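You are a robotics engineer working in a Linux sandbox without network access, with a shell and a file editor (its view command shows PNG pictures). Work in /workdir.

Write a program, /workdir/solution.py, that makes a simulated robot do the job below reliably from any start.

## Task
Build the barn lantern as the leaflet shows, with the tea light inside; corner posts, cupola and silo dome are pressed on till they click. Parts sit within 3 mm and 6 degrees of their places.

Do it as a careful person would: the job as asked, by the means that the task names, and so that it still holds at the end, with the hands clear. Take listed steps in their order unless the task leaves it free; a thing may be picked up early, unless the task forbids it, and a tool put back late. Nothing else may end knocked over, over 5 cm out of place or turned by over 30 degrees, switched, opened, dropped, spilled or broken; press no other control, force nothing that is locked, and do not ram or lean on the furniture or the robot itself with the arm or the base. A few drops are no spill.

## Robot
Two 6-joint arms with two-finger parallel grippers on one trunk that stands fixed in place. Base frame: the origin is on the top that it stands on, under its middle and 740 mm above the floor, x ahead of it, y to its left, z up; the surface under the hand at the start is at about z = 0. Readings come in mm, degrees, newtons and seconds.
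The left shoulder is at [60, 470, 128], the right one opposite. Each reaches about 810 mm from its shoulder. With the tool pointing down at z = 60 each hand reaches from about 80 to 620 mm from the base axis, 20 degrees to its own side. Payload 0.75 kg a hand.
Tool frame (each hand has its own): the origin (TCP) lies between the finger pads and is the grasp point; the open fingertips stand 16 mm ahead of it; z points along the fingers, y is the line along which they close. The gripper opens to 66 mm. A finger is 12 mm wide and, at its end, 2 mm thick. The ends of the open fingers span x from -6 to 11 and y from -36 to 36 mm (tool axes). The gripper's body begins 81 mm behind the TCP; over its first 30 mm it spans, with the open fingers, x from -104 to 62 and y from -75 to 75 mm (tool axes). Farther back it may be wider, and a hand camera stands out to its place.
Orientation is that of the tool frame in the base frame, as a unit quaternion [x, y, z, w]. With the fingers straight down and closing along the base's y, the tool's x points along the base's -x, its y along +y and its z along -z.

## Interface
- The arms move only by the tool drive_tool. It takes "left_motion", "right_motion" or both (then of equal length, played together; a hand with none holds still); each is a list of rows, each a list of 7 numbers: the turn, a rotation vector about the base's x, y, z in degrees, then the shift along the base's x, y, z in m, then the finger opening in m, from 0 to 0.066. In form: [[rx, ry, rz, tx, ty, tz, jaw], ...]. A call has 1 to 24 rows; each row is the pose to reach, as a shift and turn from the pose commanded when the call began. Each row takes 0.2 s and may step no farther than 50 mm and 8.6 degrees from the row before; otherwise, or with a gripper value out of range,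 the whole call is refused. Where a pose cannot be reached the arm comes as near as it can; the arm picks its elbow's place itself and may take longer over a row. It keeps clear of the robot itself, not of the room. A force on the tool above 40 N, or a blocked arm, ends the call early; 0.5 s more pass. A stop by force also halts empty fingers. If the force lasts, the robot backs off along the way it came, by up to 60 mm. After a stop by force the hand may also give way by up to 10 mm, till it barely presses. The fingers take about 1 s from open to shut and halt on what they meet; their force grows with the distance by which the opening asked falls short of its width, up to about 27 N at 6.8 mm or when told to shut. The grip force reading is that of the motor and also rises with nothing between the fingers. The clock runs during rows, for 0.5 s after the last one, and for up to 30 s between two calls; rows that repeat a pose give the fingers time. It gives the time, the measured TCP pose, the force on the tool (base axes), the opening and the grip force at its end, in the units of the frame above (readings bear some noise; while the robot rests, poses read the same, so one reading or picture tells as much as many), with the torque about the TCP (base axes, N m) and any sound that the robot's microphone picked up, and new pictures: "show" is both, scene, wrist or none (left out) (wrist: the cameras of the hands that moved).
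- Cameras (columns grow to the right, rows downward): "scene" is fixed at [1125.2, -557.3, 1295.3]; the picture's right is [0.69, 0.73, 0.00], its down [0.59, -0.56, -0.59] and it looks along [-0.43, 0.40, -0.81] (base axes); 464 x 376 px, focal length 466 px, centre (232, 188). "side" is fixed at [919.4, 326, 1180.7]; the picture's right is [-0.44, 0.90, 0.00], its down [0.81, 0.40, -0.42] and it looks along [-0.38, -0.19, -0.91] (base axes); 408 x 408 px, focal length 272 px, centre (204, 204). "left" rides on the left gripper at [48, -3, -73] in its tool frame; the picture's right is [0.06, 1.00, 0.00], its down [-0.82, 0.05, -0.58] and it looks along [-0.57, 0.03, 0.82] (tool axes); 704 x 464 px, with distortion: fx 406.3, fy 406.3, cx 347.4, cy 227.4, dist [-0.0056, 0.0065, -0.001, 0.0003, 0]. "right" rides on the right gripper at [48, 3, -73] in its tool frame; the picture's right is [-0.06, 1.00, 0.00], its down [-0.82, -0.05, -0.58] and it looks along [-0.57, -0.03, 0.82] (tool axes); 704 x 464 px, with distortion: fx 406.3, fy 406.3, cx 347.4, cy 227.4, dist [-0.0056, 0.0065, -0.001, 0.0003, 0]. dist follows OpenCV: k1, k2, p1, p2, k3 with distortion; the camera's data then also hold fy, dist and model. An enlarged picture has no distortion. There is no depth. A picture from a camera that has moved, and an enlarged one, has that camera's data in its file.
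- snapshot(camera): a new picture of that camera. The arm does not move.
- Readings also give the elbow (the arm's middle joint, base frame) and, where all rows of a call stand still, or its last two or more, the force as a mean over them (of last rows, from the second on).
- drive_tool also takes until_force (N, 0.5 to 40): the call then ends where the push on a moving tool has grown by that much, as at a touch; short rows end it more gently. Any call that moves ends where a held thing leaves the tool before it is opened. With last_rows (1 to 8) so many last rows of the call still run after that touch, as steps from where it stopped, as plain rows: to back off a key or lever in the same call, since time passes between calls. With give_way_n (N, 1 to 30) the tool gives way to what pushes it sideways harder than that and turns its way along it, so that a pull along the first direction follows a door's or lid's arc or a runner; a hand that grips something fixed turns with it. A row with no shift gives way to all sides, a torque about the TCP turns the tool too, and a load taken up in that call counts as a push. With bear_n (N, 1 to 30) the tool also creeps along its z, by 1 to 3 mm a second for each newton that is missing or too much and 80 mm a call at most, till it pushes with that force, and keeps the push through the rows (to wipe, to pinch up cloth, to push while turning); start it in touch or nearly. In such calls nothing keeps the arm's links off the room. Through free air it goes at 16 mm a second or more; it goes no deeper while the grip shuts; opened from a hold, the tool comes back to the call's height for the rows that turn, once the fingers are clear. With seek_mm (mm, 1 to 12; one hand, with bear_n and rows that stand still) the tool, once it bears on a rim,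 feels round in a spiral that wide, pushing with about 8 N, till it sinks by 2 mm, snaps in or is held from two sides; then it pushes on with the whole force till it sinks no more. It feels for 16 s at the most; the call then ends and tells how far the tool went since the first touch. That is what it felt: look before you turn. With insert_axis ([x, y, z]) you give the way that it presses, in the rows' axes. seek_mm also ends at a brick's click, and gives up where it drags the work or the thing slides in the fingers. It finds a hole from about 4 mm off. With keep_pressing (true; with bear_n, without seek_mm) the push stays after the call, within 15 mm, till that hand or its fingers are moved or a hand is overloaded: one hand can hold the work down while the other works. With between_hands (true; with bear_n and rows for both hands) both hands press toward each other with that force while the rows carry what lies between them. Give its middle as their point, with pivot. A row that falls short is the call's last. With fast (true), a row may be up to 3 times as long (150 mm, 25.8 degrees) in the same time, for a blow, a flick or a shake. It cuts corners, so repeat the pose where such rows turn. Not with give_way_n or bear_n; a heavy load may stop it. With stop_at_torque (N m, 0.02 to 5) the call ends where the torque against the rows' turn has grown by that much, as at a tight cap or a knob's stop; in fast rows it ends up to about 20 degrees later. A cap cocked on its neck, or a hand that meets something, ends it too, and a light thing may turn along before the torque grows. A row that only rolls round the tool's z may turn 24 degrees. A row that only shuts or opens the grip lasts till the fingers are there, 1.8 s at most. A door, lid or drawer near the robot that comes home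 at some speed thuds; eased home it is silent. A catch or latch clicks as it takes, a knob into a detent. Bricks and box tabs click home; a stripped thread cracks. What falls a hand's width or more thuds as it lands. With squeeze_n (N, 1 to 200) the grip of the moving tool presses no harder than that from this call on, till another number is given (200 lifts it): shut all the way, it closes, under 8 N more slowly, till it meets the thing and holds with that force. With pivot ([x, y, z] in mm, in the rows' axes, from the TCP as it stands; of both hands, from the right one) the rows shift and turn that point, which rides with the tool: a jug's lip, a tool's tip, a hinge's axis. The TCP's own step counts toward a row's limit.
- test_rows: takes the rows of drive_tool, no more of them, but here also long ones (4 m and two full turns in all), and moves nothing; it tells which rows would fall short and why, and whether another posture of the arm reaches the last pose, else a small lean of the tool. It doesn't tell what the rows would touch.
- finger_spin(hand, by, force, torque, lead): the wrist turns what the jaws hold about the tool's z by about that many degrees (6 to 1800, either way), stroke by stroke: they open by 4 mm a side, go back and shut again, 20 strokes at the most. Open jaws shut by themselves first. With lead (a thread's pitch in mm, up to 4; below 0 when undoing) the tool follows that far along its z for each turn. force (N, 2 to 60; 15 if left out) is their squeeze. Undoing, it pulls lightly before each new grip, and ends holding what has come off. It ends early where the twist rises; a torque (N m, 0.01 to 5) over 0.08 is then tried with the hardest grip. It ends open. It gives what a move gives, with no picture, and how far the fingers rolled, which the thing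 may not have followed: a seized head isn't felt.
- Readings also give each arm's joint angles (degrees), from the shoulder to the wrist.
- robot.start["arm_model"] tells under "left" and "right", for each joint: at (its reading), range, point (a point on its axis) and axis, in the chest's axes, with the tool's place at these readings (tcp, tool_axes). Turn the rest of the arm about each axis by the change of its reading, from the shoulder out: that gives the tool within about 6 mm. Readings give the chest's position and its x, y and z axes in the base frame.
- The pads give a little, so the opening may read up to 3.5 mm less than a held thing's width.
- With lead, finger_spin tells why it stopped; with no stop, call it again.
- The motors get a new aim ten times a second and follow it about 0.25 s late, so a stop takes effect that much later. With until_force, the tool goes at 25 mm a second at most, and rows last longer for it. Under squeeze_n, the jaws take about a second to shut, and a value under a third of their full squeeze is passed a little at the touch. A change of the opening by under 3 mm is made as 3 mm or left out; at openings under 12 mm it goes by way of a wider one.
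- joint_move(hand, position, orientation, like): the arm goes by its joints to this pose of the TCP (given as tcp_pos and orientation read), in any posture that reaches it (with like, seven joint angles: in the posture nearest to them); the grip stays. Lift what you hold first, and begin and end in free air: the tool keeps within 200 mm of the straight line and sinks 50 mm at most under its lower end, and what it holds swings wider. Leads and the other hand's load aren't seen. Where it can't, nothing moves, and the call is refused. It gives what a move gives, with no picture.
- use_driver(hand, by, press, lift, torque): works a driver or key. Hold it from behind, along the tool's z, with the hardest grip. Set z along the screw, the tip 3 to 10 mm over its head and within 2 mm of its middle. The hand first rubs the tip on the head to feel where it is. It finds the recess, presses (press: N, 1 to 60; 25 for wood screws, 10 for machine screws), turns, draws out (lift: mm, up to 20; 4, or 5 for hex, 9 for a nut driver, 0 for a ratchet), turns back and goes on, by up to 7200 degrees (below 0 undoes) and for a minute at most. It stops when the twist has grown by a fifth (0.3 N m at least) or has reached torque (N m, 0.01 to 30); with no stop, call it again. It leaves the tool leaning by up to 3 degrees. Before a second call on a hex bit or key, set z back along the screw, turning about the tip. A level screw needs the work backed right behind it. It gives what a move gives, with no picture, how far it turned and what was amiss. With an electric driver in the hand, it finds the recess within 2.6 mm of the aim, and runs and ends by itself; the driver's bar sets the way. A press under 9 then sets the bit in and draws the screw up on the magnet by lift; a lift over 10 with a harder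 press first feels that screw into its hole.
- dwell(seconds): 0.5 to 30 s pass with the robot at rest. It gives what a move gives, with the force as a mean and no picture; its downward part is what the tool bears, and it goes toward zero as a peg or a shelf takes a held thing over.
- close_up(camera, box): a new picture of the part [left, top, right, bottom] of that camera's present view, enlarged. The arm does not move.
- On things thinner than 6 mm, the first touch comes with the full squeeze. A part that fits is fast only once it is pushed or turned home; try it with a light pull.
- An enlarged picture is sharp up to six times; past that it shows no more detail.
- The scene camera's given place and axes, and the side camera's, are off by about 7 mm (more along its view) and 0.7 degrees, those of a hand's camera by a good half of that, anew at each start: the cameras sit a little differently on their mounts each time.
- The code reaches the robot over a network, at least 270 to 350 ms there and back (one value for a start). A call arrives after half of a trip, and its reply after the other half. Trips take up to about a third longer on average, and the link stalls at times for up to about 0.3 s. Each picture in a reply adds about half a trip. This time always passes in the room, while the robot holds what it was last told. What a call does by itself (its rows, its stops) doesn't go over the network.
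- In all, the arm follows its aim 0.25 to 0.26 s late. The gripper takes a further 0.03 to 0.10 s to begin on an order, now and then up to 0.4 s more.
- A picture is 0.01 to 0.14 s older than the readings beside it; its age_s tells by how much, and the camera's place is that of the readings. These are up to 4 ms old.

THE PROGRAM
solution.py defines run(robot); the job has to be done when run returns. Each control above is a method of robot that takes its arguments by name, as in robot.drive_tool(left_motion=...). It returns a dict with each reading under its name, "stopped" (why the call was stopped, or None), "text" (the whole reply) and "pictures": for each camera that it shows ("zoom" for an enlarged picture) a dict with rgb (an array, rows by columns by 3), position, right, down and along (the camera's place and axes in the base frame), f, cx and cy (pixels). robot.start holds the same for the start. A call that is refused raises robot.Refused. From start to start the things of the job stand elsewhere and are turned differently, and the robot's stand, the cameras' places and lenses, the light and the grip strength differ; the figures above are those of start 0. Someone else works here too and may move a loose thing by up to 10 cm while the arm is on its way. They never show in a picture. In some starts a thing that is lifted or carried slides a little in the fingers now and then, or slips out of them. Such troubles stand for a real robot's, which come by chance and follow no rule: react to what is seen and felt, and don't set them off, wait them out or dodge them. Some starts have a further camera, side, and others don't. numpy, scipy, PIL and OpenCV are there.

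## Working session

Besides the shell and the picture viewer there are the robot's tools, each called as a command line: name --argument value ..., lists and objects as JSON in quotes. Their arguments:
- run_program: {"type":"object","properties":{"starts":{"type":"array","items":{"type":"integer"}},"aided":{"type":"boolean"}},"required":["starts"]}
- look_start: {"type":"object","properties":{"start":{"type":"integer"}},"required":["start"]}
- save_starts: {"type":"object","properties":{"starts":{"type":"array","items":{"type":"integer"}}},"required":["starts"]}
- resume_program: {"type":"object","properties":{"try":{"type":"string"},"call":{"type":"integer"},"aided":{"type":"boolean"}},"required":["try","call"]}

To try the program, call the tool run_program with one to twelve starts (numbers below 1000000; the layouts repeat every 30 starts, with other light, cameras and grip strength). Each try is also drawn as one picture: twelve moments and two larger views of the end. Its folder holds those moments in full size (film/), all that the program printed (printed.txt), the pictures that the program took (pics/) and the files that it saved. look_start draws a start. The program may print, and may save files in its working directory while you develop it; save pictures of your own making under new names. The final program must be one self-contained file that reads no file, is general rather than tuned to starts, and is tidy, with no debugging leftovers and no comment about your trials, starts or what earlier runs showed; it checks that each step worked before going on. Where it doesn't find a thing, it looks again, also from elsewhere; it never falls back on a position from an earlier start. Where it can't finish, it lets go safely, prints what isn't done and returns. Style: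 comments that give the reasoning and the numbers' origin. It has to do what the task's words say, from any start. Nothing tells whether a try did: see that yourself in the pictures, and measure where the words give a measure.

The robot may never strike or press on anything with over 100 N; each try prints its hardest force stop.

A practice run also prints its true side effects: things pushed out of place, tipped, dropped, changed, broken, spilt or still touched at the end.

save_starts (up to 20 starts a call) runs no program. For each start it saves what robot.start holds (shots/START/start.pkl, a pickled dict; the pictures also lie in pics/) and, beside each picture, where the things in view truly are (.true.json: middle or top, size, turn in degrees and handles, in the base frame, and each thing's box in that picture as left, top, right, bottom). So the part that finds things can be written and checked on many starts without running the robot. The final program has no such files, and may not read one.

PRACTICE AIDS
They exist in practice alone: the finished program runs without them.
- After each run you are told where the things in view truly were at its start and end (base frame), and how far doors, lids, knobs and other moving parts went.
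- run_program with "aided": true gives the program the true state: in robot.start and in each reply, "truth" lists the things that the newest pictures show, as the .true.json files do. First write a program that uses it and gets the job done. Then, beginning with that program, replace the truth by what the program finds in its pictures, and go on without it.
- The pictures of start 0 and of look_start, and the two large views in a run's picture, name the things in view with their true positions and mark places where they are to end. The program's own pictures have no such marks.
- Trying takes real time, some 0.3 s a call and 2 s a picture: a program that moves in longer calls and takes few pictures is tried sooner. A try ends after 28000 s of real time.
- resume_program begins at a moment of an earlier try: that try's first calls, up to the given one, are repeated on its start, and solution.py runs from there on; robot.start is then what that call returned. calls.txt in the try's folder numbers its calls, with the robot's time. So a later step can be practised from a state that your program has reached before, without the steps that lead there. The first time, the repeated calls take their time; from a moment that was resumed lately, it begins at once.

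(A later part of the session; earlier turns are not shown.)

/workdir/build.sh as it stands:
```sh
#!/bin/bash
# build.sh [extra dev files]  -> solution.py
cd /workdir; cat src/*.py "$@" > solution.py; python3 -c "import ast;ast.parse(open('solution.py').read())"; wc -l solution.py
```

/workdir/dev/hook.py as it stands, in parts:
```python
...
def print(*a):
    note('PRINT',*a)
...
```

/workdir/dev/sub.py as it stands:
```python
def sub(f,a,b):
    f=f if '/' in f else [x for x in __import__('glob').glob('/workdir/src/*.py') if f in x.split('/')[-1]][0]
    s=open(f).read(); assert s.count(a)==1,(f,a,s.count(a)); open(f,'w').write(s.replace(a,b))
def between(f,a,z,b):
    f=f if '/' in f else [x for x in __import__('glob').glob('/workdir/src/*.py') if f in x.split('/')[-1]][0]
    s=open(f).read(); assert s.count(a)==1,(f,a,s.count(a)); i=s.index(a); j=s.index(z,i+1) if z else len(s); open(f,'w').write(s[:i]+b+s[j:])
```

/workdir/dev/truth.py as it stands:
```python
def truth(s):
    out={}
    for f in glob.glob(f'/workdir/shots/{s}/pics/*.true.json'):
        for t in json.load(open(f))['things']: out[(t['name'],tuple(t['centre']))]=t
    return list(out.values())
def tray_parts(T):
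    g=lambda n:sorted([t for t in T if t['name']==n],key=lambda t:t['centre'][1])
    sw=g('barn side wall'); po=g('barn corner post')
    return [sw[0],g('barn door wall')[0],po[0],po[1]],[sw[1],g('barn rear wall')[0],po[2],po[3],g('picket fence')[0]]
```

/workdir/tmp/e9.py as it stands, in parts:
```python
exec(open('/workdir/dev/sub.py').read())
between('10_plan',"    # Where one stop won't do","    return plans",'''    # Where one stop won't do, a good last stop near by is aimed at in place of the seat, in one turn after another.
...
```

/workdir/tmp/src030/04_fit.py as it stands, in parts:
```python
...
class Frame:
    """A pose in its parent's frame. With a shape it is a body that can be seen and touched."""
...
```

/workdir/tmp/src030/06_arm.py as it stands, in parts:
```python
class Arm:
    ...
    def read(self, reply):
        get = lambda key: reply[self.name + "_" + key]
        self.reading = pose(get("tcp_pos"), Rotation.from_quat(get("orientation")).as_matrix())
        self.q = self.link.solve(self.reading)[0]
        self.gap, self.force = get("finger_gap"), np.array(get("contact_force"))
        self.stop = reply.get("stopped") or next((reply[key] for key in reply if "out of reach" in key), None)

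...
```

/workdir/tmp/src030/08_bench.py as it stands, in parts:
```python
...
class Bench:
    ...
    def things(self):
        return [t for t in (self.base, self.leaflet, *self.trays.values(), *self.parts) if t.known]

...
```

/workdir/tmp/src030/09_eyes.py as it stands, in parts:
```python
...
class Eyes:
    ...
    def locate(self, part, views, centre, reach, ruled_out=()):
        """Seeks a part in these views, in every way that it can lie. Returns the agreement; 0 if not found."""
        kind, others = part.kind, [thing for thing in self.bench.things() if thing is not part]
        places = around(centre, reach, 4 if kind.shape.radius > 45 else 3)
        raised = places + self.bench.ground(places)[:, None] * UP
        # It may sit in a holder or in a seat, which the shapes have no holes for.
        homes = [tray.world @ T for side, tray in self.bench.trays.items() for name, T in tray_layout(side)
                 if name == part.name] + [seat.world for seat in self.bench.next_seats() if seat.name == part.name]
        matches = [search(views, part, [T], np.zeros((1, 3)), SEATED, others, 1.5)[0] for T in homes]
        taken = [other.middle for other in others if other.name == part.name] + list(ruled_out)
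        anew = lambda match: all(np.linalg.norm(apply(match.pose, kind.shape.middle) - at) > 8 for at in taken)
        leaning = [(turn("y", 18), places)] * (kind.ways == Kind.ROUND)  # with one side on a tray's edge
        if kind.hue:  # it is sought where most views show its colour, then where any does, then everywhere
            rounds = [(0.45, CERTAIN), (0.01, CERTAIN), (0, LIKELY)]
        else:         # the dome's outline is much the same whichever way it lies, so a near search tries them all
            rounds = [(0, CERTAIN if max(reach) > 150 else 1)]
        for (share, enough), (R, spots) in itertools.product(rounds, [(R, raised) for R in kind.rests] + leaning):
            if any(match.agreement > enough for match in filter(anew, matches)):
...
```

```bash
cd /workdir && cat dev/sim.py dev/fake.py; cat src/03_parts.py
```

```text
# offline planner: the Builder's own fill_one with moves replaced by teleports
exec(open('/workdir/dev/fake.py').read())
tilt=lambda T:angle_between(T[:3,2],-UP)
def carry(s,p):
    d='%s:%s%.1f/w%.0f/%.0f>%.0f'%(p.part.name[:4],p.hand.name[0],p.cost,p.grasp.width,tilt(p.part.world@p.grasp.tool),tilt(p.seat.world@p.spin@p.grasp.tool))
    p.part.put(p.seat.world)
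    if p.seat in s.bench.seats: p.seat.clicked=bool(p.seat.kind.clicks); p.seat.fill(p.part); out.extend([d]*int(p.cost>float(os.environ.get('TH',3))))
    else: out.append('(%s%s%s)'%('EARLY '*(p.part.name!=s.bench.next_seats()[0].name),d,' PERCH%.0f'%yaw_of(p.seat.home@turn('z',180)) if p.seat.parent else ''))
def mb(s):
    b=s.bench; M,s.base_to_move=base_moves(b)
    if M: b.base.local=M[-1][2][-1].copy(); b.base.local[2,3]=0; out.append('[%s %s->%.0f,%.0f,%.0f]'%(b.next_seats()[0].name[:4],''.join(m[0].name[0].upper() if m[2][0,2,3] else m[0].name[0] for m in M),*b.base.local[:2,3],yaw_of(b.base.local)))
Builder.carry_out=carry; Builder.move_base=mb; Eyes.gauge=Eyes.inspect=lambda *a:True
def ld(n,w):
    b=pickle.load(open(f'/workdir/tmp/sim_{n}_{w}.pkl','rb'))
    for p in b.parts+b.seats+[b.base]: p.kind=KIT[p.name]; p.shape=p.kind.shape
    return b
for n in map(int,sys.argv[1:]):
    B=Builder.__new__(Builder); B.bench=b=fake_bench(n%100,n//100); B.eyes=Eyes.__new__(Eyes); B.eyes.bench=b; B.base_to_move=True; t0=time.time(); out=[]
    for h in b.hands: h.robot=h.camera=None
    while seats:=b.next_seats():
        pickle.dump(b,open(f'/workdir/tmp/sim_{n}_{seats[0].name[:4].strip()}{len(seats)}.pkl','wb'))
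        try: B.fill_one(seats)
        except (Setback,ValueError) as e:
            if 0<b.daring and out.count('dare')<6: out.append('dare'); continue
            b.daring=0
            out.append('FAIL %s'%e); p=b.loose(seats[0].name)[0]; p.put(seats[0].world); seats[0].clicked=True; seats[0].fill(p)
    print(n,' '.join(out),'%.0fs %dMB'%(time.time()-t0,__import__('resource').getrusage(0).ru_maxrss//1024),flush=True)
exec(open('/workdir/dev/lib.py').read()); exec(open('/workdir/dev/truth.py').read())
NAMES={'barn rear wall':'rear wall','led tea light':'tea light','barn silo':'silo','barn door wall':'door wall','barn cupola':'cupola','picket fence':'fence','fish weather vane':'vane','barn side wall':'side wall','silo dome':'dome','barn corner post':'post','barn roof':'roof'}
class FakeRobot:
    Refused=ValueError
    def __init__(s,n): s.start=pickle.load(open(f'/workdir/shots/{n}/start.pkl','rb'))
def fake_bench(n,seed=0):
    rng=np.random.default_rng(seed*100+n); r=FakeRobot(n); b=Bench(r); T=truth(n)
    for h in b.hands: h.q=h.rest.copy(); h.frame.local=h.tool
    t=[t for t in T if 'base' in t['name']][0]; b.base.local=flat(*t['centre'][:2],0,t['yaw']); b.base.known=True
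    for side,ts in zip((-1,1),tray_parts(T)):
        w=ts[0]; b.trays[side].local=flat(*w['centre'][:2],FELT,w['yaw'])@inv(tray_layout(side)[0][1]); b.trays[side].known=True
    for t in T:
        if t['name'] in NAMES:
            p=[p for p in b.parts if p.name==NAMES[t['name']] and not p.known][0]; p.known=True
            R=turn('z',t['yaw']+180*(p.name=='vane'))
            if t['tilt']>2: R=turn('z',rng.uniform(0,360))@turn('x' if p.name=='vane' else 'y',t['tilt']) if p.name!='roof' else R
            p.local=pose(t['centre'])@R@pose(-p.shape.middle)
    p=r.start['pictures']['scene']; v=View(p,Frame(camera_pose(p))); fl=[15,15,.01,.01,.01,5]
    e=search([v],b.base,[turn('z',yaw_of(b.base.local))],b.base.local[:3,3]+lattice(steps(60,6),steps(60,6),[0]),fl,[],6)[0][2][:3,3]-b.base.local[:3,3]
    b.leaflet.local=pose(-e)@search([v],b.leaflet,[turn('z',y) for y in steps(30,3)],lattice(290+steps(130,7),steps(220,7),[0]),fl,[],6,250)[0][2]; b.leaflet.known=True
    if os.environ.get('MIX'):
        REL=pickle.load(open('/workdir/data/rel.pkl','rb'))
        loose=[p for p in b.parts if p.kind.stands]
        for p in loose: p.known=False
        for p in sorted(loose,key=lambda p:-p.shape.radius):
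            keep=p.local; tray=b.trays[-1 if p.name in('roof','tea light') else 1]
            for _ in range(3000):
                c=apply(tray.world,REL[p.name][rng.integers(20)]+rng.normal(0,15,3)); c[2]=b.ground(c[None])[0]
                p.local=pose(c)@resting(p.shape,turn('z',rng.uniform(0,360))@p.kind.rests[int(p.name=='cupola')])
                if 240<c[0]<690 and separation([p],[t for t in b.things() if t not in b.trays.values()])>{'tea light':19,'dome':24}.get(p.name,13) and separation([p],b.flats())>-.5 and np.ptp(b.ground(apply(p.world,p.shape.corners)))==0: break
            else: p.local=keep
            p.known=True
    for name in os.environ.get('LIE','').split(','):
      for p in b.loose(name or '-'):
        home=p.middle
        for _ in range(300 if p.known else 0):
            c=home+rng.normal(0,12,3); c[2]=b.ground(c[None])[0]
            p.local=pose(c)@resting(p.shape,turn('z',rng.uniform(0,360))@p.kind.rests[rng.integers(1,len(p.kind.rests))])
            if separation([p],[t for t in b.things() if t is not p and t not in b.flats()])>3 and separation([p],b.flats())>-.5 and np.ptp(b.ground(apply(p.world,p.shape.corners)))==0: break
    return b
def plan_view(b,extra=(),s=.5):
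    im=np.full((int(800*s),int(1300*s),3),255,'u1')
    for bodies,col in ((b.things(),(0,0,0)),(extra,(0,0,255))):
        for t in bodies:
            for p in t.shape.pieces:
                P=apply(t.world,p); cv2.polylines(im,[cv2.convexHull((np.c_[650-P[:,1],780-P[:,0]]*s*8).astype(np.int32))],1,col,1,cv2.LINE_AA,3)
    return im


# ----------------------------------------------------------------------------
# The kit and the robot as shapes. All sizes were measured in enlarged pictures.
# A part's origin is the middle of its foot.
# ----------------------------------------------------------------------------

YARD = 14.3                # height of the base's top
FELT = 8.0                 # height of a tray's top
BARN = -28.0               # the barn's middle on the base, along x
HOLES = oblong(84, 92, BARN)
SILO_AT, FENCE_AT = (62, 22), (62, -48)


def base_shape():
    s = Shape()
    corners = np.roll(oblong(184, 124), 2, 0)
    outline = np.vstack([circle(6, x, y, 12)[np.arange(3 * i, 3 * i + 4) % 12] for i, (x, y) in enumerate(corners)])
    s.prism(outline, 0, YARD, drawn=False)
    for figure in [outline, circle(19.7, BARN), circle(21.7, *SILO_AT), oblong(57, 4.8, *FENCE_AT),
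                   *[oblong(10.6, 10.6, *hole) for hole in HOLES]]:
        s.paint(figure, shift(0, 0, YARD))
    return s.finish(10)


def tea_light_shape():
    s = Shape()
    s.lathe((18, 0), (19, 1.4), (19, 16.3), (17.8, 17.5), crease=False)
    s.lathe((2.2, 17.5), (4.4, 23), (3, 30), (0.4, 37), crease=False)
    s.ring(18.7, 16.7)
    return s.finish()


def post_shape():
    s = Shape()
    s.loft((oblong(7.6, 7.6), 0), (oblong(10, 10), 2), (oblong(10, 10), 8.5))
    s.loft((oblong(8.6, 8.6), 8.5), (oblong(8.6, 8.6), 69.5), (oblong(5.6, 5.6), 72.5))
    rib, tip = span(2.4, 7, 2.4, 7), span(3.9, 7, 3.9, 7)
    for yaw in (0, 90, 180, 270):
        s.loft((rib, 8.5), (rib, 69.5), (tip, 72.5), T=turn("z", yaw))
    return s.finish()


def side_wall_shape():
    s = Shape()
    s.board(mirrored([(39.8, 0), (41.3, 3), (41.3, 64)]), figures=[oblong(22, 24, x, 38) for x in (-18, 18)])
    return s.finish()


def gable_shape(door):
    s = Shape()
    wall, gable = [(35.8, 0), (37.3, 3), (37.3, 64.5)], [(48.8, 64.5), (48.8, 66.3), (34, 90), (0, 104)]
    s.board(mirrored(wall + gable), [mirrored(wall), mirrored(gable)], [circle(11, 0, 76), door])
    return s.finish()


def roof_shape():
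    s = Shape()
    edge = np.array([(0, 45.3), (34, 31.3), (54.3, 0), (56.7, 1.6), (36, 33.7), (0, 48.5)])
    slabs = [edge[i] * (side, 1) for i in ([0, 1, 4, 5], [1, 2, 3, 4]) for side in (-1, 1)]
    s.board(mirrored(edge), slabs, half=59)
    for side, y, i in itertools.product((-1, 1), (-56, 56), (3, 4)):  # where the white trim ends
        (x0, z0), (x1, z1) = edge[i], edge[i + 1]
        normal = unit((side * (z1 - z0), 0, x0 - x1))
        s.draw((side * x0, y, z0), (side * x1, y, z1), normal, normal, True)
    s.prism(oblong(24, 24), 43.6, 60.5)
    s.lathe((4, 60.5), (4, 67.5), (3, 69))
    return s.finish(7)


def cupola_shape():
    s = Shape()
    s.lathe((11, 0), (11, 15))
    s.lathe((14, 15), (14, 16.5), (2, 25))
    s.lathe((1.5, 25), (1.5, 35.2), (0.3, 37.2), crease=False)
    for z in (4, 5, 7, 8, 10, 11):
        s.ring(11.15, z)
    return s.finish(4)


def vane_shape():
    s = Shape()
    a = np.radians(np.linspace(-166, 166, 25))
    body = np.c_[5.4 + 17 * np.cos(a), 21.5 + 8.5 * np.sin(a)]
    tail = np.array([body[-1], (-22.3, 29.3), (-19.6, 21.5), (-22.3, 13.7), body[0]])
    s.board(np.vstack([body, tail[1:4]]), [body, tail], [circle(1.6, 15.6, 23.5, 12)])
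    s.lathe((5, 0), (5, 13))
    return s.finish(4)


def silo_shape():
    s = Shape()
    s.lathe((20, 0), (21, 1.5), (21, 92.2))
    s.lathe((10, 92.2), (10, 97.7), (8.5, 99.2))
    for z, edge in itertools.product((21, 37, 53, 69, 85), (-0.7, 0.7)):
        s.ring(21.2, z + edge)
    return s.finish(6)


def dome_shape():
    s = Shape()
    s.lathe((22.2, 0), *[(22.2 * np.cos(a), 9 + 14 * np.sin(a)) for a in np.radians(np.arange(0, 89, 11))],
            crease=False)
    return s.finish()


def fence_shape():
    s = Shape()
    pickets = [(x + dx, z) for x in (24.5, 14.7, 4.9)
               for dx, z in ((3.5, 31), (3.5, 35), (0, 39), (-3.5, 35), (-3.5, 31))]
    foot = [(26.8, 0), (28, 2)]
    s.board(mirrored(foot + pickets[1:]), [mirrored(foot + [(28, 35), (24.5, 39)])],
            [oblong(3, height, x, z) for x in steps(19.6, 9.8) for height, z in ((6.2, 13), (7.3, 23.5))])
    return s.finish()


def tray_layout(side):
    """What stands in the holders of the left (1) or the right (-1) tray, and where."""
    things = [("side wall", 35, -67), ("rear wall" if side > 0 else "door wall", -5, 60),
              ("post", 105, 38), ("post", 105, 93)] + [("fence", -40, -72)] * (side > 0)
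    return [(name, flat(x, side * y, FELT, 90)) for name, x, y in things]


def tray_shape(side):
    s = Shape()
    s.prism(oblong(290, 260), 0, FELT, drawn=False)
    s.paint(oblong(284, 254), shift(0, 0, FELT))
    for name, T in tray_layout(side):
        if name == "post":
            s.prism(oblong(26, 26), 0, 9, T=T)
        else:
            for y in (-6, 6):
                s.prism(oblong(42 if name in ("side wall", "fence") else 64, 7, 0, y), 0, 11.5, T=T)
    if side > 0:
        s.prism(oblong(3, 3, -105, -25), FELT, FELT + 12, drawn=False)  # a pin meant for the vane
    return s.finish(20)


def leaflet_shape():
    """An A3 sheet that leans back from the origin. Its grid repeats, so the dark pictures in it are drawn too."""
    s = Shape()
    s.loft((span(-190, 2, -210, 210), 0), (span(-160, -150, -210, 210), 265), drawn=False)
    for figure in (span(-210, 210, 0, 299), span(-200, 200, 94, 182), span(71, 169, 11, 79), circle(11, 152, 56),
                   [(-198, 217), (-179, 233), (-126, 220), (-142, 199)]):
        s.paint(figure, shift(0, 0, 4) @ turn("y", 60) @ turn("z", 90))
    return s.finish(20)


def finger_shape(side):
    """A finger whose tip lies against the plane y = 0. Only the wedge at its end is drawn."""
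    s = Shape()
    tip, neck, bulge, root = [(span(*box) * (1, side), z) for box, z in (
        ((-1.3, 8.7, -0.1, 1.45), 16), ((-13.6, 15.3, 3.3, 16.7), -18),
        ((-24, 31, 5, 26), -46), ((-18, 24, 6, 27), -72))]
    s.loft(tip, neck, crease=False)
    s.lines = s.lines[s.lines[:, [2, 5]].max(1) > 0]
    s.loft(neck, bulge, root, drawn=False)
    return s.finish(6)


def blocks(*boxes, spacing=16):
    s = Shape()
    for *outline, low, high in boxes:
        s.prism(span(*outline), low, high, drawn=False)
    return s.finish(spacing)


FINGERS = {side: finger_shape(side) for side in (-1, 1)}
# The rail in two steps, the motor, the wrist, the camera, and a bracket opposite.
PALM = blocks((-20, 23, -77, 77, -90, -68), (-34, 32, -77, 77, -101, -87), (-41, 16, -32, 32, -135, -100),
              (-38, 38, -38, 38, -225, -135), (30, 63, -24, 24, -93, -70), (-111, -40, -26, 26, -140, -95))
FOREARM = blocks((-25, 75, -45, 45, -45, 45), (75, 160, -22, 22, -22, 22), (160, 316, -30, 30, -28, 28))
UPPER_ARM = blocks((60, 306, -25, 25, -5, 72))
PAD = np.array([3.7, 0.0, 13.0])  # the fingers flare, so they pinch here, just behind their ends


# A place on a part where the fingers can pinch it: the turn of their closing line from its y, its width
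# there, a cost, how much farther than usual the fingers reach past it, and their lean toward its x.
# Deep is better, as parts may slide.
Pinch = collections.namedtuple("Pinch", "at yaw width cost depth lean", defaults=(0, 0, 0))
Grasp = collections.namedtuple("Grasp", "tool width opening")  # the tool's pose in the part's frame


class Kind:
    """One sort of part: its shape, how it is pinched, how it may lie and how it goes into its seat.

    ways: in so many turns about its upright it fits alike. entry: how deep it goes in.
    falls: the turns from upright in which it can come to rest. stands: it needs no holder.
    hue: a strong colour at its middle, in degrees.
    clicks: for a part that is pressed on, the height at which the fingertips press it and their gap.
    """
    ROUND = 24

    def __init__(self, shape, ways, entry, pinches, falls, stands=True, clicks=None, hue=None):
        self.shape, self.ways, self.entry = shape, ways, entry
        self.stands, self.clicks, self.hue = stands, clicks, hue
        self.rests = [np.eye(4)] + [turn(axis, degrees) for axis, degrees in falls]
        self.spins = np.array([turn("z", 360 * i / ways) for i in range(ways)])
        # One row for each way of holding it; the poses in a row differ by turns that leave the part alike.
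        rows = [(pose(at) @ turn("y", lean) @ turn("z", yaw + flip) @ turn("y", 180 - slant) @ pose(depth * UP - PAD),
                 width, cost, slant) for at, yaw, width, cost, depth, lean in pinches
                for flip in (0, 180)[:1 + ways % 2] for slant in steps(140, 5)]
        tools, self.widths, self.costs, self.slants = map(np.array, zip(*rows))
        self.tools = self.spins @ tools[:, None]

    def grasp(self, row, way):
        return Grasp(self.tools[row, way], self.widths[row], min(1.1 * self.widths[row] + 14, 66))


def board_kind(shape, entry, deep, shallow, aside):
    """A 4 mm board. It is pinched at the height deep, or else at the height shallow, there also to one side."""
    pinches = [Pinch((0, 0, deep), 0, 4)]
    pinches += [Pinch((x, 0, shallow), 0, 4, 0.5 + abs(x) / 40) for x in (0, -aside, aside)]
    return Kind(shape, 2, entry, pinches, [("x", 90)], stands=False)


KIT = {
    # The base is pinched by the rims between its recesses and its edge.
    "base": Kind(base_shape(), 1, 0, [Pinch((62, 55.9, 12.5), 0, 24.3), Pinch((90.9, 22, 12.5), 90, 14.3),
                                      Pinch((BARN, 43.9, 12.5), 0, 48.3), Pinch((BARN, -43.9, 12.5), 0, 48.3)], []),
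    "tea light": Kind(tea_light_shape(), Kind.ROUND, 8,
                      [Pinch((0, 0, 13.5), 0, 38), Pinch((0, 0, 15.5), 0, 38, 0.4), Pinch((0, 0, 24.5), 0, 8.8, 1.5)],
                      [("y", 90), ("y", 133)], hue=38),
    "post": Kind(post_shape(), 4, 8.5, [Pinch((0, 0, 56), 0, 14), Pinch((0, 0, 62), 0, 14, 0.5)], [("y", 89)],
                 stands=False, clicks=(72.5, 0)),
    "side wall": board_kind(side_wall_shape(), 64, 50, 57, 15),
    "rear wall": board_kind(gable_shape(span(-19, 19, 10, 48)), 64, 91, 81, 20),
    "door wall": board_kind(gable_shape(span(-19.5, 19.5, 0, 45.5)), 64, 91, 81, 20),
    "roof": Kind(roof_shape(), 2, 12,
                 [Pinch((0, 0, 51), 90, 24), Pinch((0, 0, 54), 90, 24, 0.6), Pinch((0, 0, 54.5), 0, 24, 0.7)],
                 [("x", 90), ("y", 123), ("y", 135)]),
    "cupola": Kind(cupola_shape(), Kind.ROUND, 8.5, [Pinch((0, 0, 14.5), 0, 28, 0, 4), Pinch((0, 0, 13.5), 0, 28, 0.4)],
                   [("y", 78), ("y", 124)], clicks=(21.5, 14)),
    # The fish is pinched by its flanks, or from nose to tail with a lean that lays one finger on both tips of the
    # tail. Lying, it offers only its hub, so that pinch is forgiven some of the cost of the flat hand which it needs.
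    "vane": Kind(vane_shape(), 1, 12.5,
                 [Pinch((3, 0, 21), 0, 4), Pinch((0, 0, 23), 0, 4, 0.3), Pinch((0, 0, 21.5), 90, 44.5, 1, 8, 7),
                  Pinch((0, 0, 5.5), 90, 10, -2.5), Pinch((0, 0, 5.5), 90, 10, -2, -1)],
                 [("x", 99), ("x", -99)], hue=207),
    "silo": Kind(silo_shape(), Kind.ROUND, 8, [Pinch((0, 0, 76), 0, 42), Pinch((0, 0, 62), 0, 42, 0.3, 6)],
                 [("y", 90)]),
    "dome": Kind(dome_shape(), Kind.ROUND, 7, [Pinch((0, 0, z), 0, 44.4, (z - 5.5) / 5) for z in (5.5, 7, 8.5)],
                 [("y", 180)], clicks=(22.3, 14)),
    "fence": board_kind(fence_shape(), 8, 23, 25, 14),
}

# The leaflet's steps in their order: for each part, what it sits on and where in that thing's frame.
LEAFLET = [
    [("tea light", "base", shift(BARN, 0, YARD - 8))],
    [("post", "base", shift(*hole, YARD - 8.5)) for hole in HOLES],
    [("side wall", "base", flat(BARN + x, 0, YARD, 90)) for x in (-42, 42)],
    [("rear wall", "base", shift(BARN, 46, YARD)), ("door wall", "base", shift(BARN, -46, YARD))],
    [("roof", "base", shift(BARN, 0, 73))],
    [("cupola", "roof", shift(0, 0, 60.5))],
    [("vane", "cupola", flat(0, 0, 24.8, 180))],
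    [("silo", "base", shift(*SILO_AT, YARD - 8))],
    [("dome", "silo", shift(0, 0, 92.2))],
    [("fence", "base", shift(*FENCE_AT, YARD - 8))],
]
```

```bash
cd /workdir && nproc; (OMP_NUM_THREADS=1 timeout 550 python3 dev/sim.py 25 28 > tmp/o1.txt 2>&1 &) ; OMP_NUM_THREADS=1 timeout 550 python3 dev/sim.py 20 120; cat tmp/o1.txt; python3 - <<'E'
exec(open('/workdir/dev/lib.py').read()); exec(open('/workdir/dev/truth.py').read())
for n,w in ((20,'cupola'),(25,'tea'),(28,'tea')):
    print([{k:v for k,v in t.items() if k in('name','centre','yaw','tilt','size')} for t in truth(n) if w in t['name']])
print([t['name'] for t in truth(20)])
E
```

```text
2
20 [tea  l->368,-4,80] dare dare dare dare dare (cupo:l7.1/w28/38>22) (dome:l3.2/w44/44>30) 139s 220MB
120 [tea  l->368,-4,80] dare dare dare dare dare (cupo:l7.1/w28/30>8) (dome:l4.6/w44/41>50) 149s 220MB
[{'name': 'barn cupola', 'centre': [316.0, 141.0, 14.0], 'size': [28.0, 28.0, 37.0], 'yaw': 169.0, 'tilt': 77}]
[{'name': 'led tea light', 'centre': [632.0, -25.0, 27.0], 'size': [38.0, 38.0, 37.0], 'yaw': -82.0, 'tilt': 0}]
[{'name': 'led tea light', 'centre': [672.0, -63.0, 23.0], 'size': [38.0, 38.0, 37.0], 'yaw': -66.0, 'tilt': 20}]
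['barn yard base', 'led tea light', 'barn side wall', 'barn side wall', 'barn door wall', 'barn rear wall', 'barn roof', 'fish weather vane', 'barn silo', 'picket fence', 'barn corner post', 'barn corner post', 'barn corner post', 'barn corner post', 'barn cupola', 'silo dome']
```

```bash
cd /workdir && cat tmp/o1.txt; python3 - <<'E'
exec(open('dev/sub.py').read())
sub('09_eyes','''        kind, others = part.kind, [thing for thing in self.bench.things() if thing is not part]
        places =''','''        kind, things = part.kind, [thing for thing in self.bench.things() if thing is not part]
        others = [Frame(thing.world, None, thing.shape) for thing in things]  # with no margins, as it may touch them
        places =''')
sub('09_eyes','''        taken = [other.middle for other in others if other.name == part.name] + list(ruled_out)''','''        taken = [thing.middle for thing in things if thing.name == part.name] + list(ruled_out)''')
E
./build.sh dev/hook.py; awk 'length>120' src/*.py | wc -l; ls data/loc_* | head -40
```

```text
2447 solution.py
0
data/loc_019_start1.pkl
data/loc_019_start10.pkl
data/loc_019_start10b.pkl
data/loc_019_start11.pkl
data/loc_019_start11b.pkl
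data/loc_019_start12.pkl
data/loc_019_start12b.pkl
data/loc_019_start13.pkl
data/loc_019_start13b.pkl
data/loc_019_start1b.pkl
data/loc_019_start2.pkl
data/loc_019_start2b.pkl
data/loc_019_start3.pkl
data/loc_019_start3b.pkl
data/loc_019_start4.pkl
data/loc_019_start4b.pkl
data/loc_019_start6.pkl
data/loc_019_start6b.pkl
data/loc_019_start8.pkl
data/loc_019_start8b.pkl
data/loc_019_start9.pkl
data/loc_019_start9b.pkl
data/loc_022_start13.pkl
data/loc_022_start14.pkl
data/loc_022_start16.pkl
data/loc_022_start19.pkl
data/loc_022_start4.pkl
data/loc_022_start6.pkl
data/loc_023_start11.pkl
data/loc_023_start17.pkl
data/loc_023_start18.pkl
data/loc_023_start3.pkl
data/loc_023_start30.pkl
data/loc_023_start35.pkl
data/loc_023_start37.pkl
data/loc_023_start9.pkl
data/loc_026_start70.pkl
```

```bash
cd /workdir && pkill -f sim.py; mkdir -p tmp/src031 && cp src/*.py tmp/src031/
```

```text
(no output)
```

run_program --starts '[20,50,80,25,55,26,28,58,54,57]' --aided true

```text
start 20: the program ran to its end; ended at 2533 s after 1366 calls; force stops 0; side effects: none; picture: runs/032_start20/film.png
truly, at the start (base frame, mm): barn yard base middle [508.0, -34.0, 7.0], turned 80.0 degrees; led tea light middle [584.0, -317.0, 27.0], turned 12.0 degrees; barn side wall middle [503.0, -245.0, 40.0], turned 77.0 degrees; barn side wall middle [551.0, 148.0, 40.0], turned 81.0 degrees; barn door wall middle [435.0, -360.0, 60.0], turned 77.0 degrees; barn rear wall middle [531.0, 280.0, 60.0], turned 81.0 degrees; barn roof middle [357.0, -320.0, 43.0], turned 159.0 degrees; fish weather vane middle [348.0, 265.0, 15.0], turned -138.0 degrees; barn silo middle [475.0, 316.0, 58.0], turned 73.0 degrees; picket fence middle [476.0, 154.0, 28.0], turned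 81.0 degrees; barn corner post middle [534.0, -417.0, 45.0], turned 77.0 degrees; barn corner post middle [645.0, 295.0, 45.0], turned 81.0 degrees; barn corner post middle [547.0, -364.0, 45.0], turned 77.0 degrees; barn corner post middle [636.0, 241.0, 45.0], turned 81.0 degrees; barn cupola middle [316.0, 141.0, 14.0], turned 169.0 degrees; silo dome middle [657.0, 57.0, 16.0], turned 46.0 degrees
truly, at the end (base frame, mm): barn yard base middle [387.0, -4.0, 7.0], turned 78.0 degrees; led tea light middle [382.0, -31.0, 24.0], turned -53.0 degrees; barn side wall middle [373.0, -72.0, 47.0], turned -12.0 degrees; barn side wall middle [390.0, 9.0, 47.0], turned 168.0 degrees; barn door wall middle [427.0, -41.0, 67.0], turned 78.0 degrees; barn rear wall middle [336.0, -22.0, 67.0], turned 78.0 degrees; barn roof middle [381.0, -31.0, 107.0], turned 78.0 degrees; fish weather vane middle [381.0, -31.0, 173.0], turned 78.0 degrees; barn silo middle [378.0, 62.0, 55.0], turned -168.0 degrees; picket fence middle [447.0, 47.0, 25.0], turned 78.0 degrees; barn corner post middle [328.0, -63.0, 42.0], turned 169.0 degrees; barn corner post middle [345.0, 19.0, 42.0], turned 78.0 degrees; barn corner post middle [418.0, -82.0, 42.0], turned 168.0 degrees; barn corner post middle [435.0, 1.0, 42.0], turned 77.0 degrees; barn cupola middle [381.0, -31.0, 152.0], turned -90.0 degrees; silo dome middle [378.0, 62.0, 109.0], turned -16.0 degrees
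seats 15 setbacks 5
MB 368 cpu 401 wall 3235

start 50: the program ran to its end; ended at 2576 s after 1393 calls; force stops 0; side effects: none; picture: runs/032_start50/film.png
truly, at the start (base frame, mm): barn yard base middle [508.0, -34.0, 7.0], turned 80.0 degrees; led tea light middle [584.0, -317.0, 27.0], turned 12.0 degrees; barn side wall middle [503.0, -245.0, 40.0], turned 77.0 degrees; barn side wall middle [551.0, 148.0, 40.0], turned 81.0 degrees; barn door wall middle [435.0, -360.0, 60.0], turned 77.0 degrees; barn rear wall middle [531.0, 280.0, 60.0], turned 81.0 degrees; barn roof middle [357.0, -320.0, 43.0], turned 159.0 degrees; fish weather vane middle [348.0, 265.0, 15.0], turned -138.0 degrees; barn silo middle [475.0, 316.0, 58.0], turned 73.0 degrees; picket fence middle [476.0, 154.0, 28.0], turned 81.0 degrees; barn corner post middle [534.0, -417.0, 45.0], turned 77.0 degrees; barn corner post middle [645.0, 295.0, 45.0], turned 81.0 degrees; barn corner post middle [547.0, -364.0, 45.0], turned 77.0 degrees; barn corner post middle [636.0, 241.0, 45.0], turned 81.0 degrees; barn cupola middle [316.0, 141.0, 14.0], turned 169.0 degrees; silo dome middle [657.0, 57.0, 16.0], turned 46.0 degrees
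truly, at the end (base frame, mm): barn yard base middle [389.0, -2.0, 7.0], turned 79.0 degrees; led tea light middle [383.0, -30.0, 24.0], turned -178.0 degrees; barn side wall middle [376.0, -71.0, 47.0], turned -11.0 degrees; barn side wall middle [391.0, 12.0, 47.0], turned 169.0 degrees; barn door wall middle [429.0, -38.0, 67.0], turned 79.0 degrees; barn rear wall middle [339.0, -21.0, 67.0], turned 79.0 degrees; barn roof middle [383.0, -29.0, 107.0], turned -101.0 degrees; fish weather vane middle [383.0, -29.0, 173.0], turned 79.0 degrees; barn silo middle [379.0, 63.0, 55.0], turned -117.0 degrees; picket fence middle [447.0, 50.0, 25.0], turned 79.0 degrees; barn corner post middle [421.0, -80.0, 42.0], turned 170.0 degrees; barn corner post middle [346.0, 20.0, 42.0], turned 79.0 degrees; barn corner post middle [331.0, -63.0, 42.0], turned 169.0 degrees; barn corner post middle [437.0, 3.0, 42.0], turned 79.0 degrees; barn cupola middle [383.0, -29.0, 152.0], turned -80.0 degrees; silo dome middle [379.0, 63.0, 109.0], turned -170.0 degrees
seats 15 setbacks 5
MB 375 cpu 333 wall 3031

start 80: the program ran to its end; ended at 2617 s after 1399 calls; force stops 0; side effects: none; picture: runs/032_start80/film.png
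truly, at the start (base frame, mm): barn yard base middle [508.0, -34.0, 7.0], turned 80.0 degrees; led tea light middle [584.0, -317.0, 27.0], turned 12.0 degrees; barn side wall middle [503.0, -245.0, 40.0], turned 77.0 degrees; barn side wall middle [551.0, 148.0, 40.0], turned 81.0 degrees; barn door wall middle [435.0, -360.0, 60.0], turned 77.0 degrees; barn rear wall middle [531.0, 280.0, 60.0], turned 81.0 degrees; barn roof middle [357.0, -320.0, 43.0], turned 159.0 degrees; fish weather vane middle [348.0, 265.0, 15.0], turned -138.0 degrees; barn silo middle [475.0, 316.0, 58.0], turned 73.0 degrees; picket fence middle [476.0, 154.0, 28.0], turned 81.0 degrees; barn corner post middle [534.0, -417.0, 45.0], turned 77.0 degrees; barn corner post middle [645.0, 295.0, 45.0], turned 81.0 degrees; barn corner post middle [547.0, -364.0, 45.0], turned 77.0 degrees; barn corner post middle [636.0, 241.0, 45.0], turned 81.0 degrees; barn cupola middle [316.0, 141.0, 14.0], turned 169.0 degrees; silo dome middle [657.0, 57.0, 16.0], turned 46.0 degrees
truly, at the end (base frame, mm): barn yard base middle [387.0, -3.0, 7.0], turned 80.0 degrees; led tea light middle [382.0, -31.0, 24.0], turned -8.0 degrees; barn side wall middle [374.0, -73.0, 47.0], turned 170.0 degrees; barn side wall middle [389.0, 10.0, 47.0], turned 170.0 degrees; barn door wall middle [427.0, -39.0, 67.0], turned -100.0 degrees; barn rear wall middle [336.0, -23.0, 67.0], turned -100.0 degrees; barn roof middle [382.0, -31.0, 107.0], turned -100.0 degrees; fish weather vane middle [383.0, -30.0, 173.0], turned 79.0 degrees; barn silo middle [376.0, 61.0, 55.0], turned 120.0 degrees; picket fence middle [445.0, 49.0, 25.0], turned 81.0 degrees; barn corner post middle [329.0, -65.0, 42.0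], turned 80.0 degrees; barn corner post middle [344.0, 18.0, 42.0], turned 80.0 degrees; barn corner post middle [420.0, -80.0, 42.0], turned 80.0 degrees; barn corner post middle [434.0, 2.0, 42.0], turned 80.0 degrees; barn cupola middle [382.0, -31.0, 152.0], turned -83.0 degrees; silo dome middle [376.0, 61.0, 109.0], turned -167.0 degrees
seats 15 setbacks 5
MB 363 cpu 350 wall 3134

start 25: the program ran to its end; ended at 2739 s after 1361 calls; force stops 0; side effects: none; picture: runs/032_start25/film.png
truly, at the start (base frame, mm): barn yard base middle [492.0, 224.0, 7.0], turned -3.0 degrees; led tea light middle [632.0, -25.0, 27.0], turned -82.0 degrees; barn side wall middle [547.0, 1.0, 40.0], turned 106.0 degrees; barn side wall middle [460.0, 412.0, 40.0], turned 101.0 degrees; barn door wall middle [544.0, -132.0, 60.0], turned 106.0 degrees; barn rear wall middle [396.0, 529.0, 60.0], turned 101.0 degrees; barn roof middle [444.0, -49.0, 43.0], turned 106.0 degrees; fish weather vane middle [324.0, 310.0, 15.0], turned -126.0 degrees; barn silo middle [302.0, 507.0, 58.0], turned 139.0 degrees; picket fence middle [387.0, 393.0, 28.0], turned 101.0 degrees; barn corner post middle [659.0, -134.0, 45.0], turned 106.0 degrees; barn corner post middle [497.0, 583.0, 45.0], turned 101.0 degrees; barn corner post middle [643.0, -81.0, 45.0], turned 106.0 degrees; barn corner post middle [508.0, 529.0, 45.0], turned 101.0 degrees; barn cupola middle [251.0, 441.0, 14.0], turned 139.0 degrees; silo dome middle [575.0, 433.0, 18.0], turned 102.0 degrees
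truly, at the end (base frame, mm): barn yard base middle [412.0, 162.0, 7.0], turned 73.0 degrees; led tea light middle [405.0, 135.0, 24.0], turned -109.0 degrees; barn side wall middle [416.0, 174.0, 47.0], turned 163.0 degrees; barn side wall middle [392.0, 94.0, 47.0], turned -17.0 degrees; barn door wall middle [447.0, 121.0, 67.0], turned 73.0 degrees; barn rear wall middle [360.0, 148.0, 67.0], turned 73.0 degrees; barn roof middle [403.0, 134.0, 107.0], turned -107.0 degrees; fish weather vane middle [404.0, 135.0, 173.0], turned 73.0 degrees; barn silo middle [409.0, 227.0, 55.0], turned -122.0 degrees; picket fence middle [476.0, 207.0, 25.0], turned 73.0 degrees; barn corner post middle [347.0, 108.0, 42.0], turned 162.0 degrees; barn corner post middle [460.0, 161.0, 42.0], turned -17.0 degrees; barn corner post middle [435.0, 81.0, 42.0], turned 162.0 degrees; barn corner post middle [372.0, 189.0, 42.0], turned -17.0 degrees; barn cupola middle [403.0, 134.0, 152.0], turned 129.0 degrees; silo dome middle [409.0, 227.0, 109.0], turned -28.0 degrees
seats 15 setbacks 4
MB 483 cpu 741 wall 3781

start 55: the program ran to its end; ended at 2741 s after 1357 calls; force stops 0; side effects: none; picture: runs/032_start55/film.png
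truly, at the start (base frame, mm): barn yard base middle [492.0, 224.0, 7.0], turned -3.0 degrees; led tea light middle [632.0, -25.0, 27.0], turned -82.0 degrees; barn side wall middle [547.0, 1.0, 40.0], turned 106.0 degrees; barn side wall middle [460.0, 412.0, 40.0], turned 101.0 degrees; barn door wall middle [544.0, -132.0, 60.0], turned 106.0 degrees; barn rear wall middle [396.0, 529.0, 60.0], turned 101.0 degrees; barn roof middle [444.0, -49.0, 43.0], turned 106.0 degrees; fish weather vane middle [324.0, 310.0, 15.0], turned -126.0 degrees; barn silo middle [302.0, 507.0, 58.0], turned 139.0 degrees; picket fence middle [387.0, 393.0, 28.0], turned 101.0 degrees; barn corner post middle [659.0, -134.0, 45.0], turned 106.0 degrees; barn corner post middle [497.0, 583.0, 45.0], turned 101.0 degrees; barn corner post middle [643.0, -81.0, 45.0], turned 106.0 degrees; barn corner post middle [508.0, 529.0, 45.0], turned 101.0 degrees; barn cupola middle [251.0, 441.0, 14.0], turned 139.0 degrees; silo dome middle [575.0, 433.0, 18.0], turned 102.0 degrees
truly, at the end (base frame, mm): barn yard base middle [410.0, 151.0, 7.0], turned 55.0 degrees; led tea light middle [393.0, 129.0, 24.0], turned 24.0 degrees; barn side wall middle [370.0, 93.0, 47.0], turned 145.0 degrees; barn side wall middle [418.0, 163.0, 47.0], turned 145.0 degrees; barn door wall middle [432.0, 103.0, 67.0], turned 55.0 degrees; barn rear wall middle [356.0, 155.0, 67.0], turned 55.0 degrees; barn roof middle [395.0, 128.0, 107.0], turned 55.0 degrees; fish weather vane middle [395.0, 128.0, 173.0], turned 55.0 degrees; barn silo middle [427.0, 215.0, 55.0], turned -144.0 degrees; picket fence middle [485.0, 174.0, 25.0], turned 55.0 degrees; barn corner post middle [408.0, 68.0, 42.0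], turned -125.0 degrees; barn corner post middle [380.0, 189.0, 42.0], turned 55.0 degrees; barn corner post middle [456.0, 137.0, 42.0], turned -124.0 degrees; barn corner post middle [332.0, 120.0, 42.0], turned 55.0 degrees; barn cupola middle [395.0, 128.0, 152.0], turned 117.0 degrees; silo dome middle [427.0, 215.0, 109.0], turned -84.0 degrees
seats 15 setbacks 4
MB 485 cpu 797 wall 3885

start 26: the program ran to its end; ended at 2525 s after 1486 calls; force stops 3, the hardest at 44 N; side effects: none; picture: runs/032_start26/film.png
truly, at the start (base frame, mm): barn yard base middle [473.0, 74.0, 7.0], turned -88.0 degrees; led tea light middle [593.0, -90.0, 27.0], turned -71.0 degrees; barn side wall middle [526.0, -156.0, 40.0], turned 106.0 degrees; barn side wall middle [540.0, 278.0, 40.0], turned 89.0 degrees; barn door wall middle [521.0, -289.0, 60.0], turned 106.0 degrees; barn rear wall middle [502.0, 405.0, 60.0], turned 89.0 degrees; barn roof middle [422.0, -205.0, 43.0], turned 106.0 degrees; fish weather vane middle [364.0, 204.0, 15.0], turned -12.0 degrees; barn silo middle [377.0, 468.0, 58.0], turned -130.0 degrees; picket fence middle [465.0, 274.0, 28.0], turned 89.0 degrees; barn corner post middle [636.0, -291.0, 45.0], turned 106.0 degrees; barn corner post middle [612.0, 436.0, 45.0], turned 89.0 degrees; barn corner post middle [621.0, -238.0, 45.0], turned 106.0 degrees; barn corner post middle [611.0, 381.0, 45.0], turned 89.0 degrees; barn cupola middle [323.0, 329.0, 14.0], turned 89.0 degrees; silo dome middle [655.0, 327.0, 19.0], turned 42.0 degrees
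truly, at the end (base frame, mm): barn yard base middle [399.0, 16.0, 7.0], turned 94.0 degrees; led tea light middle [401.0, -12.0, 24.0], turned -39.0 degrees; barn side wall middle [404.0, -54.0, 47.0], turned -176.0 degrees; barn side wall middle [398.0, 29.0, 47.0], turned 4.0 degrees; barn door wall middle [446.0, -8.0, 67.0], turned 94.0 degrees; barn rear wall middle [355.0, -15.0, 67.0], turned -86.0 degrees; barn roof middle [401.0, -12.0, 107.0], turned -86.0 degrees; fish weather vane middle [401.0, -11.0, 173.0], turned 94.0 degrees; barn silo middle [372.0, 75.0, 55.0], turned 164.0 degrees; picket fence middle [442.0, 81.0, 25.0], turned -86.0 degrees; barn corner post middle [450.0, -51.0, 42.0], turned -175.0 degrees; barn corner post middle [444.0, 33.0, 42.0], turned -88.0 degrees; barn corner post middle [358.0, -58.0, 42.0], turned -86.0 degrees; barn corner post middle [352.0, 26.0, 42.0], turned -86.0 degrees; barn cupola middle [401.0, -12.0, 152.0], turned 120.0 degrees; silo dome middle [372.0, 75.0, 109.0], turned -5.0 degrees
seats 15 setbacks 1
MB 351 cpu 342 wall 3170

start 28: the program ran to its end; ended at 2710 s after 1468 calls; force stops 0; side effects: none; picture: runs/032_start28/film.png
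truly, at the start (base frame, mm): barn yard base middle [558.0, 74.0, 7.0], turned 17.0 degrees; led tea light middle [672.0, -63.0, 23.0], turned -66.0 degrees; barn side wall middle [567.0, -150.0, 40.0], turned 102.0 degrees; barn side wall middle [487.0, 261.0, 40.0], turned 100.0 degrees; barn door wall middle [555.0, -283.0, 60.0], turned 102.0 degrees; barn rear wall middle [425.0, 379.0, 60.0], turned 100.0 degrees; barn roof middle [454.0, -239.0, 43.0], turned 32.0 degrees; fish weather vane middle [326.0, 141.0, 15.0], turned 3.0 degrees; barn silo middle [308.0, 367.0, 58.0], turned -117.0 degrees; picket fence middle [414.0, 243.0, 28.0], turned 100.0 degrees; barn corner post middle [669.0, -291.0, 45.0], turned 102.0 degrees; barn corner post middle [527.0, 431.0, 45.0], turned 100.0 degrees; barn corner post middle [658.0, -238.0, 45.0], turned 102.0 degrees; barn corner post middle [537.0, 377.0, 45.0], turned 100.0 degrees; barn cupola middle [269.0, 251.0, 11.0], turned -179.0 degrees; silo dome middle [572.0, 215.0, 20.0], turned -157.0 degrees
truly, at the end (base frame, mm): barn yard base middle [397.0, -3.0, 7.0], turned 92.0 degrees; led tea light middle [398.0, -30.0, 24.0], turned 32.0 degrees; barn side wall middle [400.0, -72.0, 47.0], turned 2.0 degrees; barn side wall middle [396.0, 11.0, 47.0], turned 2.0 degrees; barn door wall middle [444.0, -30.0, 67.0], turned 92.0 degrees; barn rear wall middle [352.0, -33.0, 67.0], turned -88.0 degrees; barn roof middle [397.0, -31.0, 107.0], turned 92.0 degrees; fish weather vane middle [397.0, -31.0, 173.0], turned 92.0 degrees; barn silo middle [373.0, 58.0, 55.0], turned -172.0 degrees; picket fence middle [443.0, 60.0, 25.0], turned -88.0 degrees; barn corner post middle [445.0, -71.0, 42.0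], turned -180.0 degrees; barn corner post middle [351.0, 9.0, 42.0], turned -178.0 degrees; barn corner post middle [353.0, -74.0, 42.0], turned -88.0 degrees; barn corner post middle [442.0, 13.0, 42.0], turned -178.0 degrees; barn cupola middle [397.0, -31.0, 152.0], turned 152.0 degrees; silo dome middle [373.0, 58.0, 109.0], turned 94.0 degrees
seats 15 setbacks 4
MB 357 cpu 505 wall 3535

start 58: the program ran to its end; ended at 2568 s after 1367 calls; force stops 0; side effects: none; picture: runs/032_start58/film.png
truly, at the start (base frame, mm): barn yard base middle [558.0, 74.0, 7.0], turned 17.0 degrees; led tea light middle [672.0, -63.0, 23.0], turned -66.0 degrees; barn side wall middle [567.0, -150.0, 40.0], turned 102.0 degrees; barn side wall middle [487.0, 261.0, 40.0], turned 100.0 degrees; barn door wall middle [555.0, -283.0, 60.0], turned 102.0 degrees; barn rear wall middle [425.0, 379.0, 60.0], turned 100.0 degrees; barn roof middle [454.0, -239.0, 43.0], turned 32.0 degrees; fish weather vane middle [326.0, 141.0, 15.0], turned 3.0 degrees; barn silo middle [308.0, 367.0, 58.0], turned -117.0 degrees; picket fence middle [414.0, 243.0, 28.0], turned 100.0 degrees; barn corner post middle [669.0, -291.0, 45.0], turned 102.0 degrees; barn corner post middle [527.0, 431.0, 45.0], turned 100.0 degrees; barn corner post middle [658.0, -238.0, 45.0], turned 102.0 degrees; barn corner post middle [537.0, 377.0, 45.0], turned 100.0 degrees; barn cupola middle [269.0, 251.0, 11.0], turned -179.0 degrees; silo dome middle [572.0, 215.0, 20.0], turned -157.0 degrees
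truly, at the end (base frame, mm): barn yard base middle [395.0, -4.0, 7.0], turned 92.0 degrees; led tea light middle [397.0, -31.0, 24.0], turned 7.0 degrees; barn side wall middle [398.0, -73.0, 47.0], turned 2.0 degrees; barn side wall middle [395.0, 11.0, 47.0], turned -178.0 degrees; barn door wall middle [442.0, -31.0, 67.0], turned 92.0 degrees; barn rear wall middle [350.0, -33.0, 67.0], turned 92.0 degrees; barn roof middle [396.0, -32.0, 107.0], turned 92.0 degrees; fish weather vane middle [396.0, -31.0, 173.0], turned 92.0 degrees; barn silo middle [371.0, 57.0, 55.0], turned -133.0 degrees; picket fence middle [442.0, 60.0, 25.0], turned -88.0 degrees; barn corner post middle [443.0, -72.0, 42.0], turned -178.0 degrees; barn corner post middle [349.0, 9.0, 42.0], turned 2.0 degrees; barn corner post middle [352.0, -75.0, 42.0], turned -88.0 degrees; barn corner post middle [441.0, 12.0, 42.0], turned -178.0 degrees; barn cupola middle [396.0, -32.0, 152.0], turned 156.0 degrees; silo dome middle [371.0, 57.0, 109.0], turned -98.0 degrees
seats 15 setbacks 3
MB 355 cpu 380 wall 3209

start 54: the program ran to its end; ended at 2606 s after 1327 calls; force stops 0; side effects: none; picture: runs/032_start54/film.png
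truly, at the start (base frame, mm): barn yard base middle [421.0, 133.0, 7.0], turned 4.0 degrees; led tea light middle [608.0, 16.0, 27.0], turned 11.0 degrees; barn side wall middle [551.0, -38.0, 40.0], turned 98.0 degrees; barn side wall middle [452.0, 371.0, 40.0], turned 104.0 degrees; barn door wall middle [530.0, -170.0, 60.0], turned 98.0 degrees; barn rear wall middle [382.0, 485.0, 60.0], turned 104.0 degrees; barn roof middle [442.0, -74.0, 43.0], turned 98.0 degrees; fish weather vane middle [266.0, 264.0, 4.0], turned -83.0 degrees; barn silo middle [280.0, 394.0, 58.0], turned 160.0 degrees; picket fence middle [380.0, 348.0, 28.0], turned 104.0 degrees; barn corner post middle [643.0, -187.0, 45.0], turned 98.0 degrees; barn corner post middle [480.0, 544.0, 45.0], turned 104.0 degrees; barn corner post middle [636.0, -132.0, 45.0], turned 98.0 degrees; barn corner post middle [494.0, 490.0, 45.0], turned 104.0 degrees; barn cupola middle [339.0, 284.0, 22.0], turned 140.0 degrees; silo dome middle [544.0, 371.0, 20.0], turned 158.0 degrees
truly, at the end (base frame, mm): barn yard base middle [401.0, 125.0, 7.0], turned 50.0 degrees; led tea light middle [382.0, 104.0, 24.0], turned -50.0 degrees; barn side wall middle [409.0, 136.0, 47.0], turned 140.0 degrees; barn side wall middle [356.0, 71.0, 47.0], turned -40.0 degrees; barn door wall middle [418.0, 74.0, 67.0], turned 50.0 degrees; barn rear wall middle [347.0, 133.0, 67.0], turned 51.0 degrees; barn roof middle [382.0, 104.0, 107.0], turned 51.0 degrees; fish weather vane middle [382.0, 104.0, 173.0], turned 51.0 degrees; barn silo middle [423.0, 187.0, 55.0], turned 147.0 degrees; picket fence middle [477.0, 142.0, 25.0], turned 50.0 degrees; barn corner post middle [391.0, 42.0, 42.0], turned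 -129.0 degrees; barn corner post middle [374.0, 165.0, 42.0], turned 50.0 degrees; barn corner post middle [445.0, 107.0, 42.0], turned -129.0 degrees; barn corner post middle [321.0, 100.0, 42.0], turned 50.0 degrees; barn cupola middle [382.0, 104.0, 152.0], turned -113.0 degrees; silo dome middle [423.0, 187.0, 109.0], turned 78.0 degrees
seats 15 setbacks 0
MB 353 cpu 651 wall 3642

start 57: the program ran to its end; ended at 2238 s after 1230 calls; force stops 0; side effects: none; picture: runs/032_start57/film.png
truly, at the start (base frame, mm): barn yard base middle [432.0, 48.0, 7.0], turned 101.0 degrees; led tea light middle [538.0, -297.0, 27.0], turned 76.0 degrees; barn side wall middle [520.0, -172.0, 40.0], turned 90.0 degrees; barn side wall middle [523.0, 269.0, 40.0], turned 87.0 degrees; barn door wall middle [480.0, -299.0, 60.0], turned 90.0 degrees; barn rear wall middle [490.0, 398.0, 60.0], turned 87.0 degrees; barn roof middle [407.0, -192.0, 43.0], turned 90.0 degrees; barn silo middle [441.0, 381.0, 58.0], turned -174.0 degrees; picket fence middle [448.0, 268.0, 28.0], turned 87.0 degrees; barn corner post middle [590.0, -332.0, 45.0], turned 90.0 degrees; barn corner post middle [602.0, 424.0, 45.0], turned 87.0 degrees; barn corner post middle [590.0, -277.0, 45.0], turned 90.0 degrees; barn corner post middle [599.0, 369.0, 45.0], turned 87.0 degrees; barn cupola middle [370.0, 214.0, 22.0], turned 126.0 degrees; silo dome middle [622.0, 226.0, 20.0], turned -164.0 degrees; barn lantern leaflet middle [181.0, 74.0, 133.0], turned 93.0 degrees
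truly, at the end (base frame, mm): barn yard base middle [373.0, 70.0, 7.0], turned 87.0 degrees; led tea light middle [371.0, 42.0, 24.0], turned 139.0 degrees; barn side wall middle [369.0, 0.0, 47.0], turned -3.0 degrees; barn side wall middle [374.0, 84.0, 47.0], turned 177.0 degrees; barn door wall middle [417.0, 39.0, 67.0], turned 87.0 degrees; barn rear wall middle [325.0, 44.0, 67.0], turned 87.0 degrees; barn roof middle [371.0, 42.0, 107.0], turned -93.0 degrees; fish weather vane middle [371.0, 43.0, 173.0], turned 87.0 degrees; barn silo middle [354.0, 133.0, 55.0], turned 19.0 degrees; picket fence middle [425.0, 129.0, 25.0], turned 87.0 degrees; barn corner post middle [323.0, 3.0, 42.0], turned 87.0 degrees; barn corner post middle [328.0, 87.0, 42.0], turned -3.0 degrees; barn corner post middle [415.0, -3.0, 42.0], turned 87.0 degrees; barn corner post middle [419.0, 81.0, 42.0], turned -3.0 degrees; barn cupola middle [371.0, 42.0, 152.0], turned 101.0 degrees; silo dome middle [354.0, 133.0, 109.0], turned 89.0 degrees
seats 15 setbacks 1
MB 358 cpu 401 wall 2972
```

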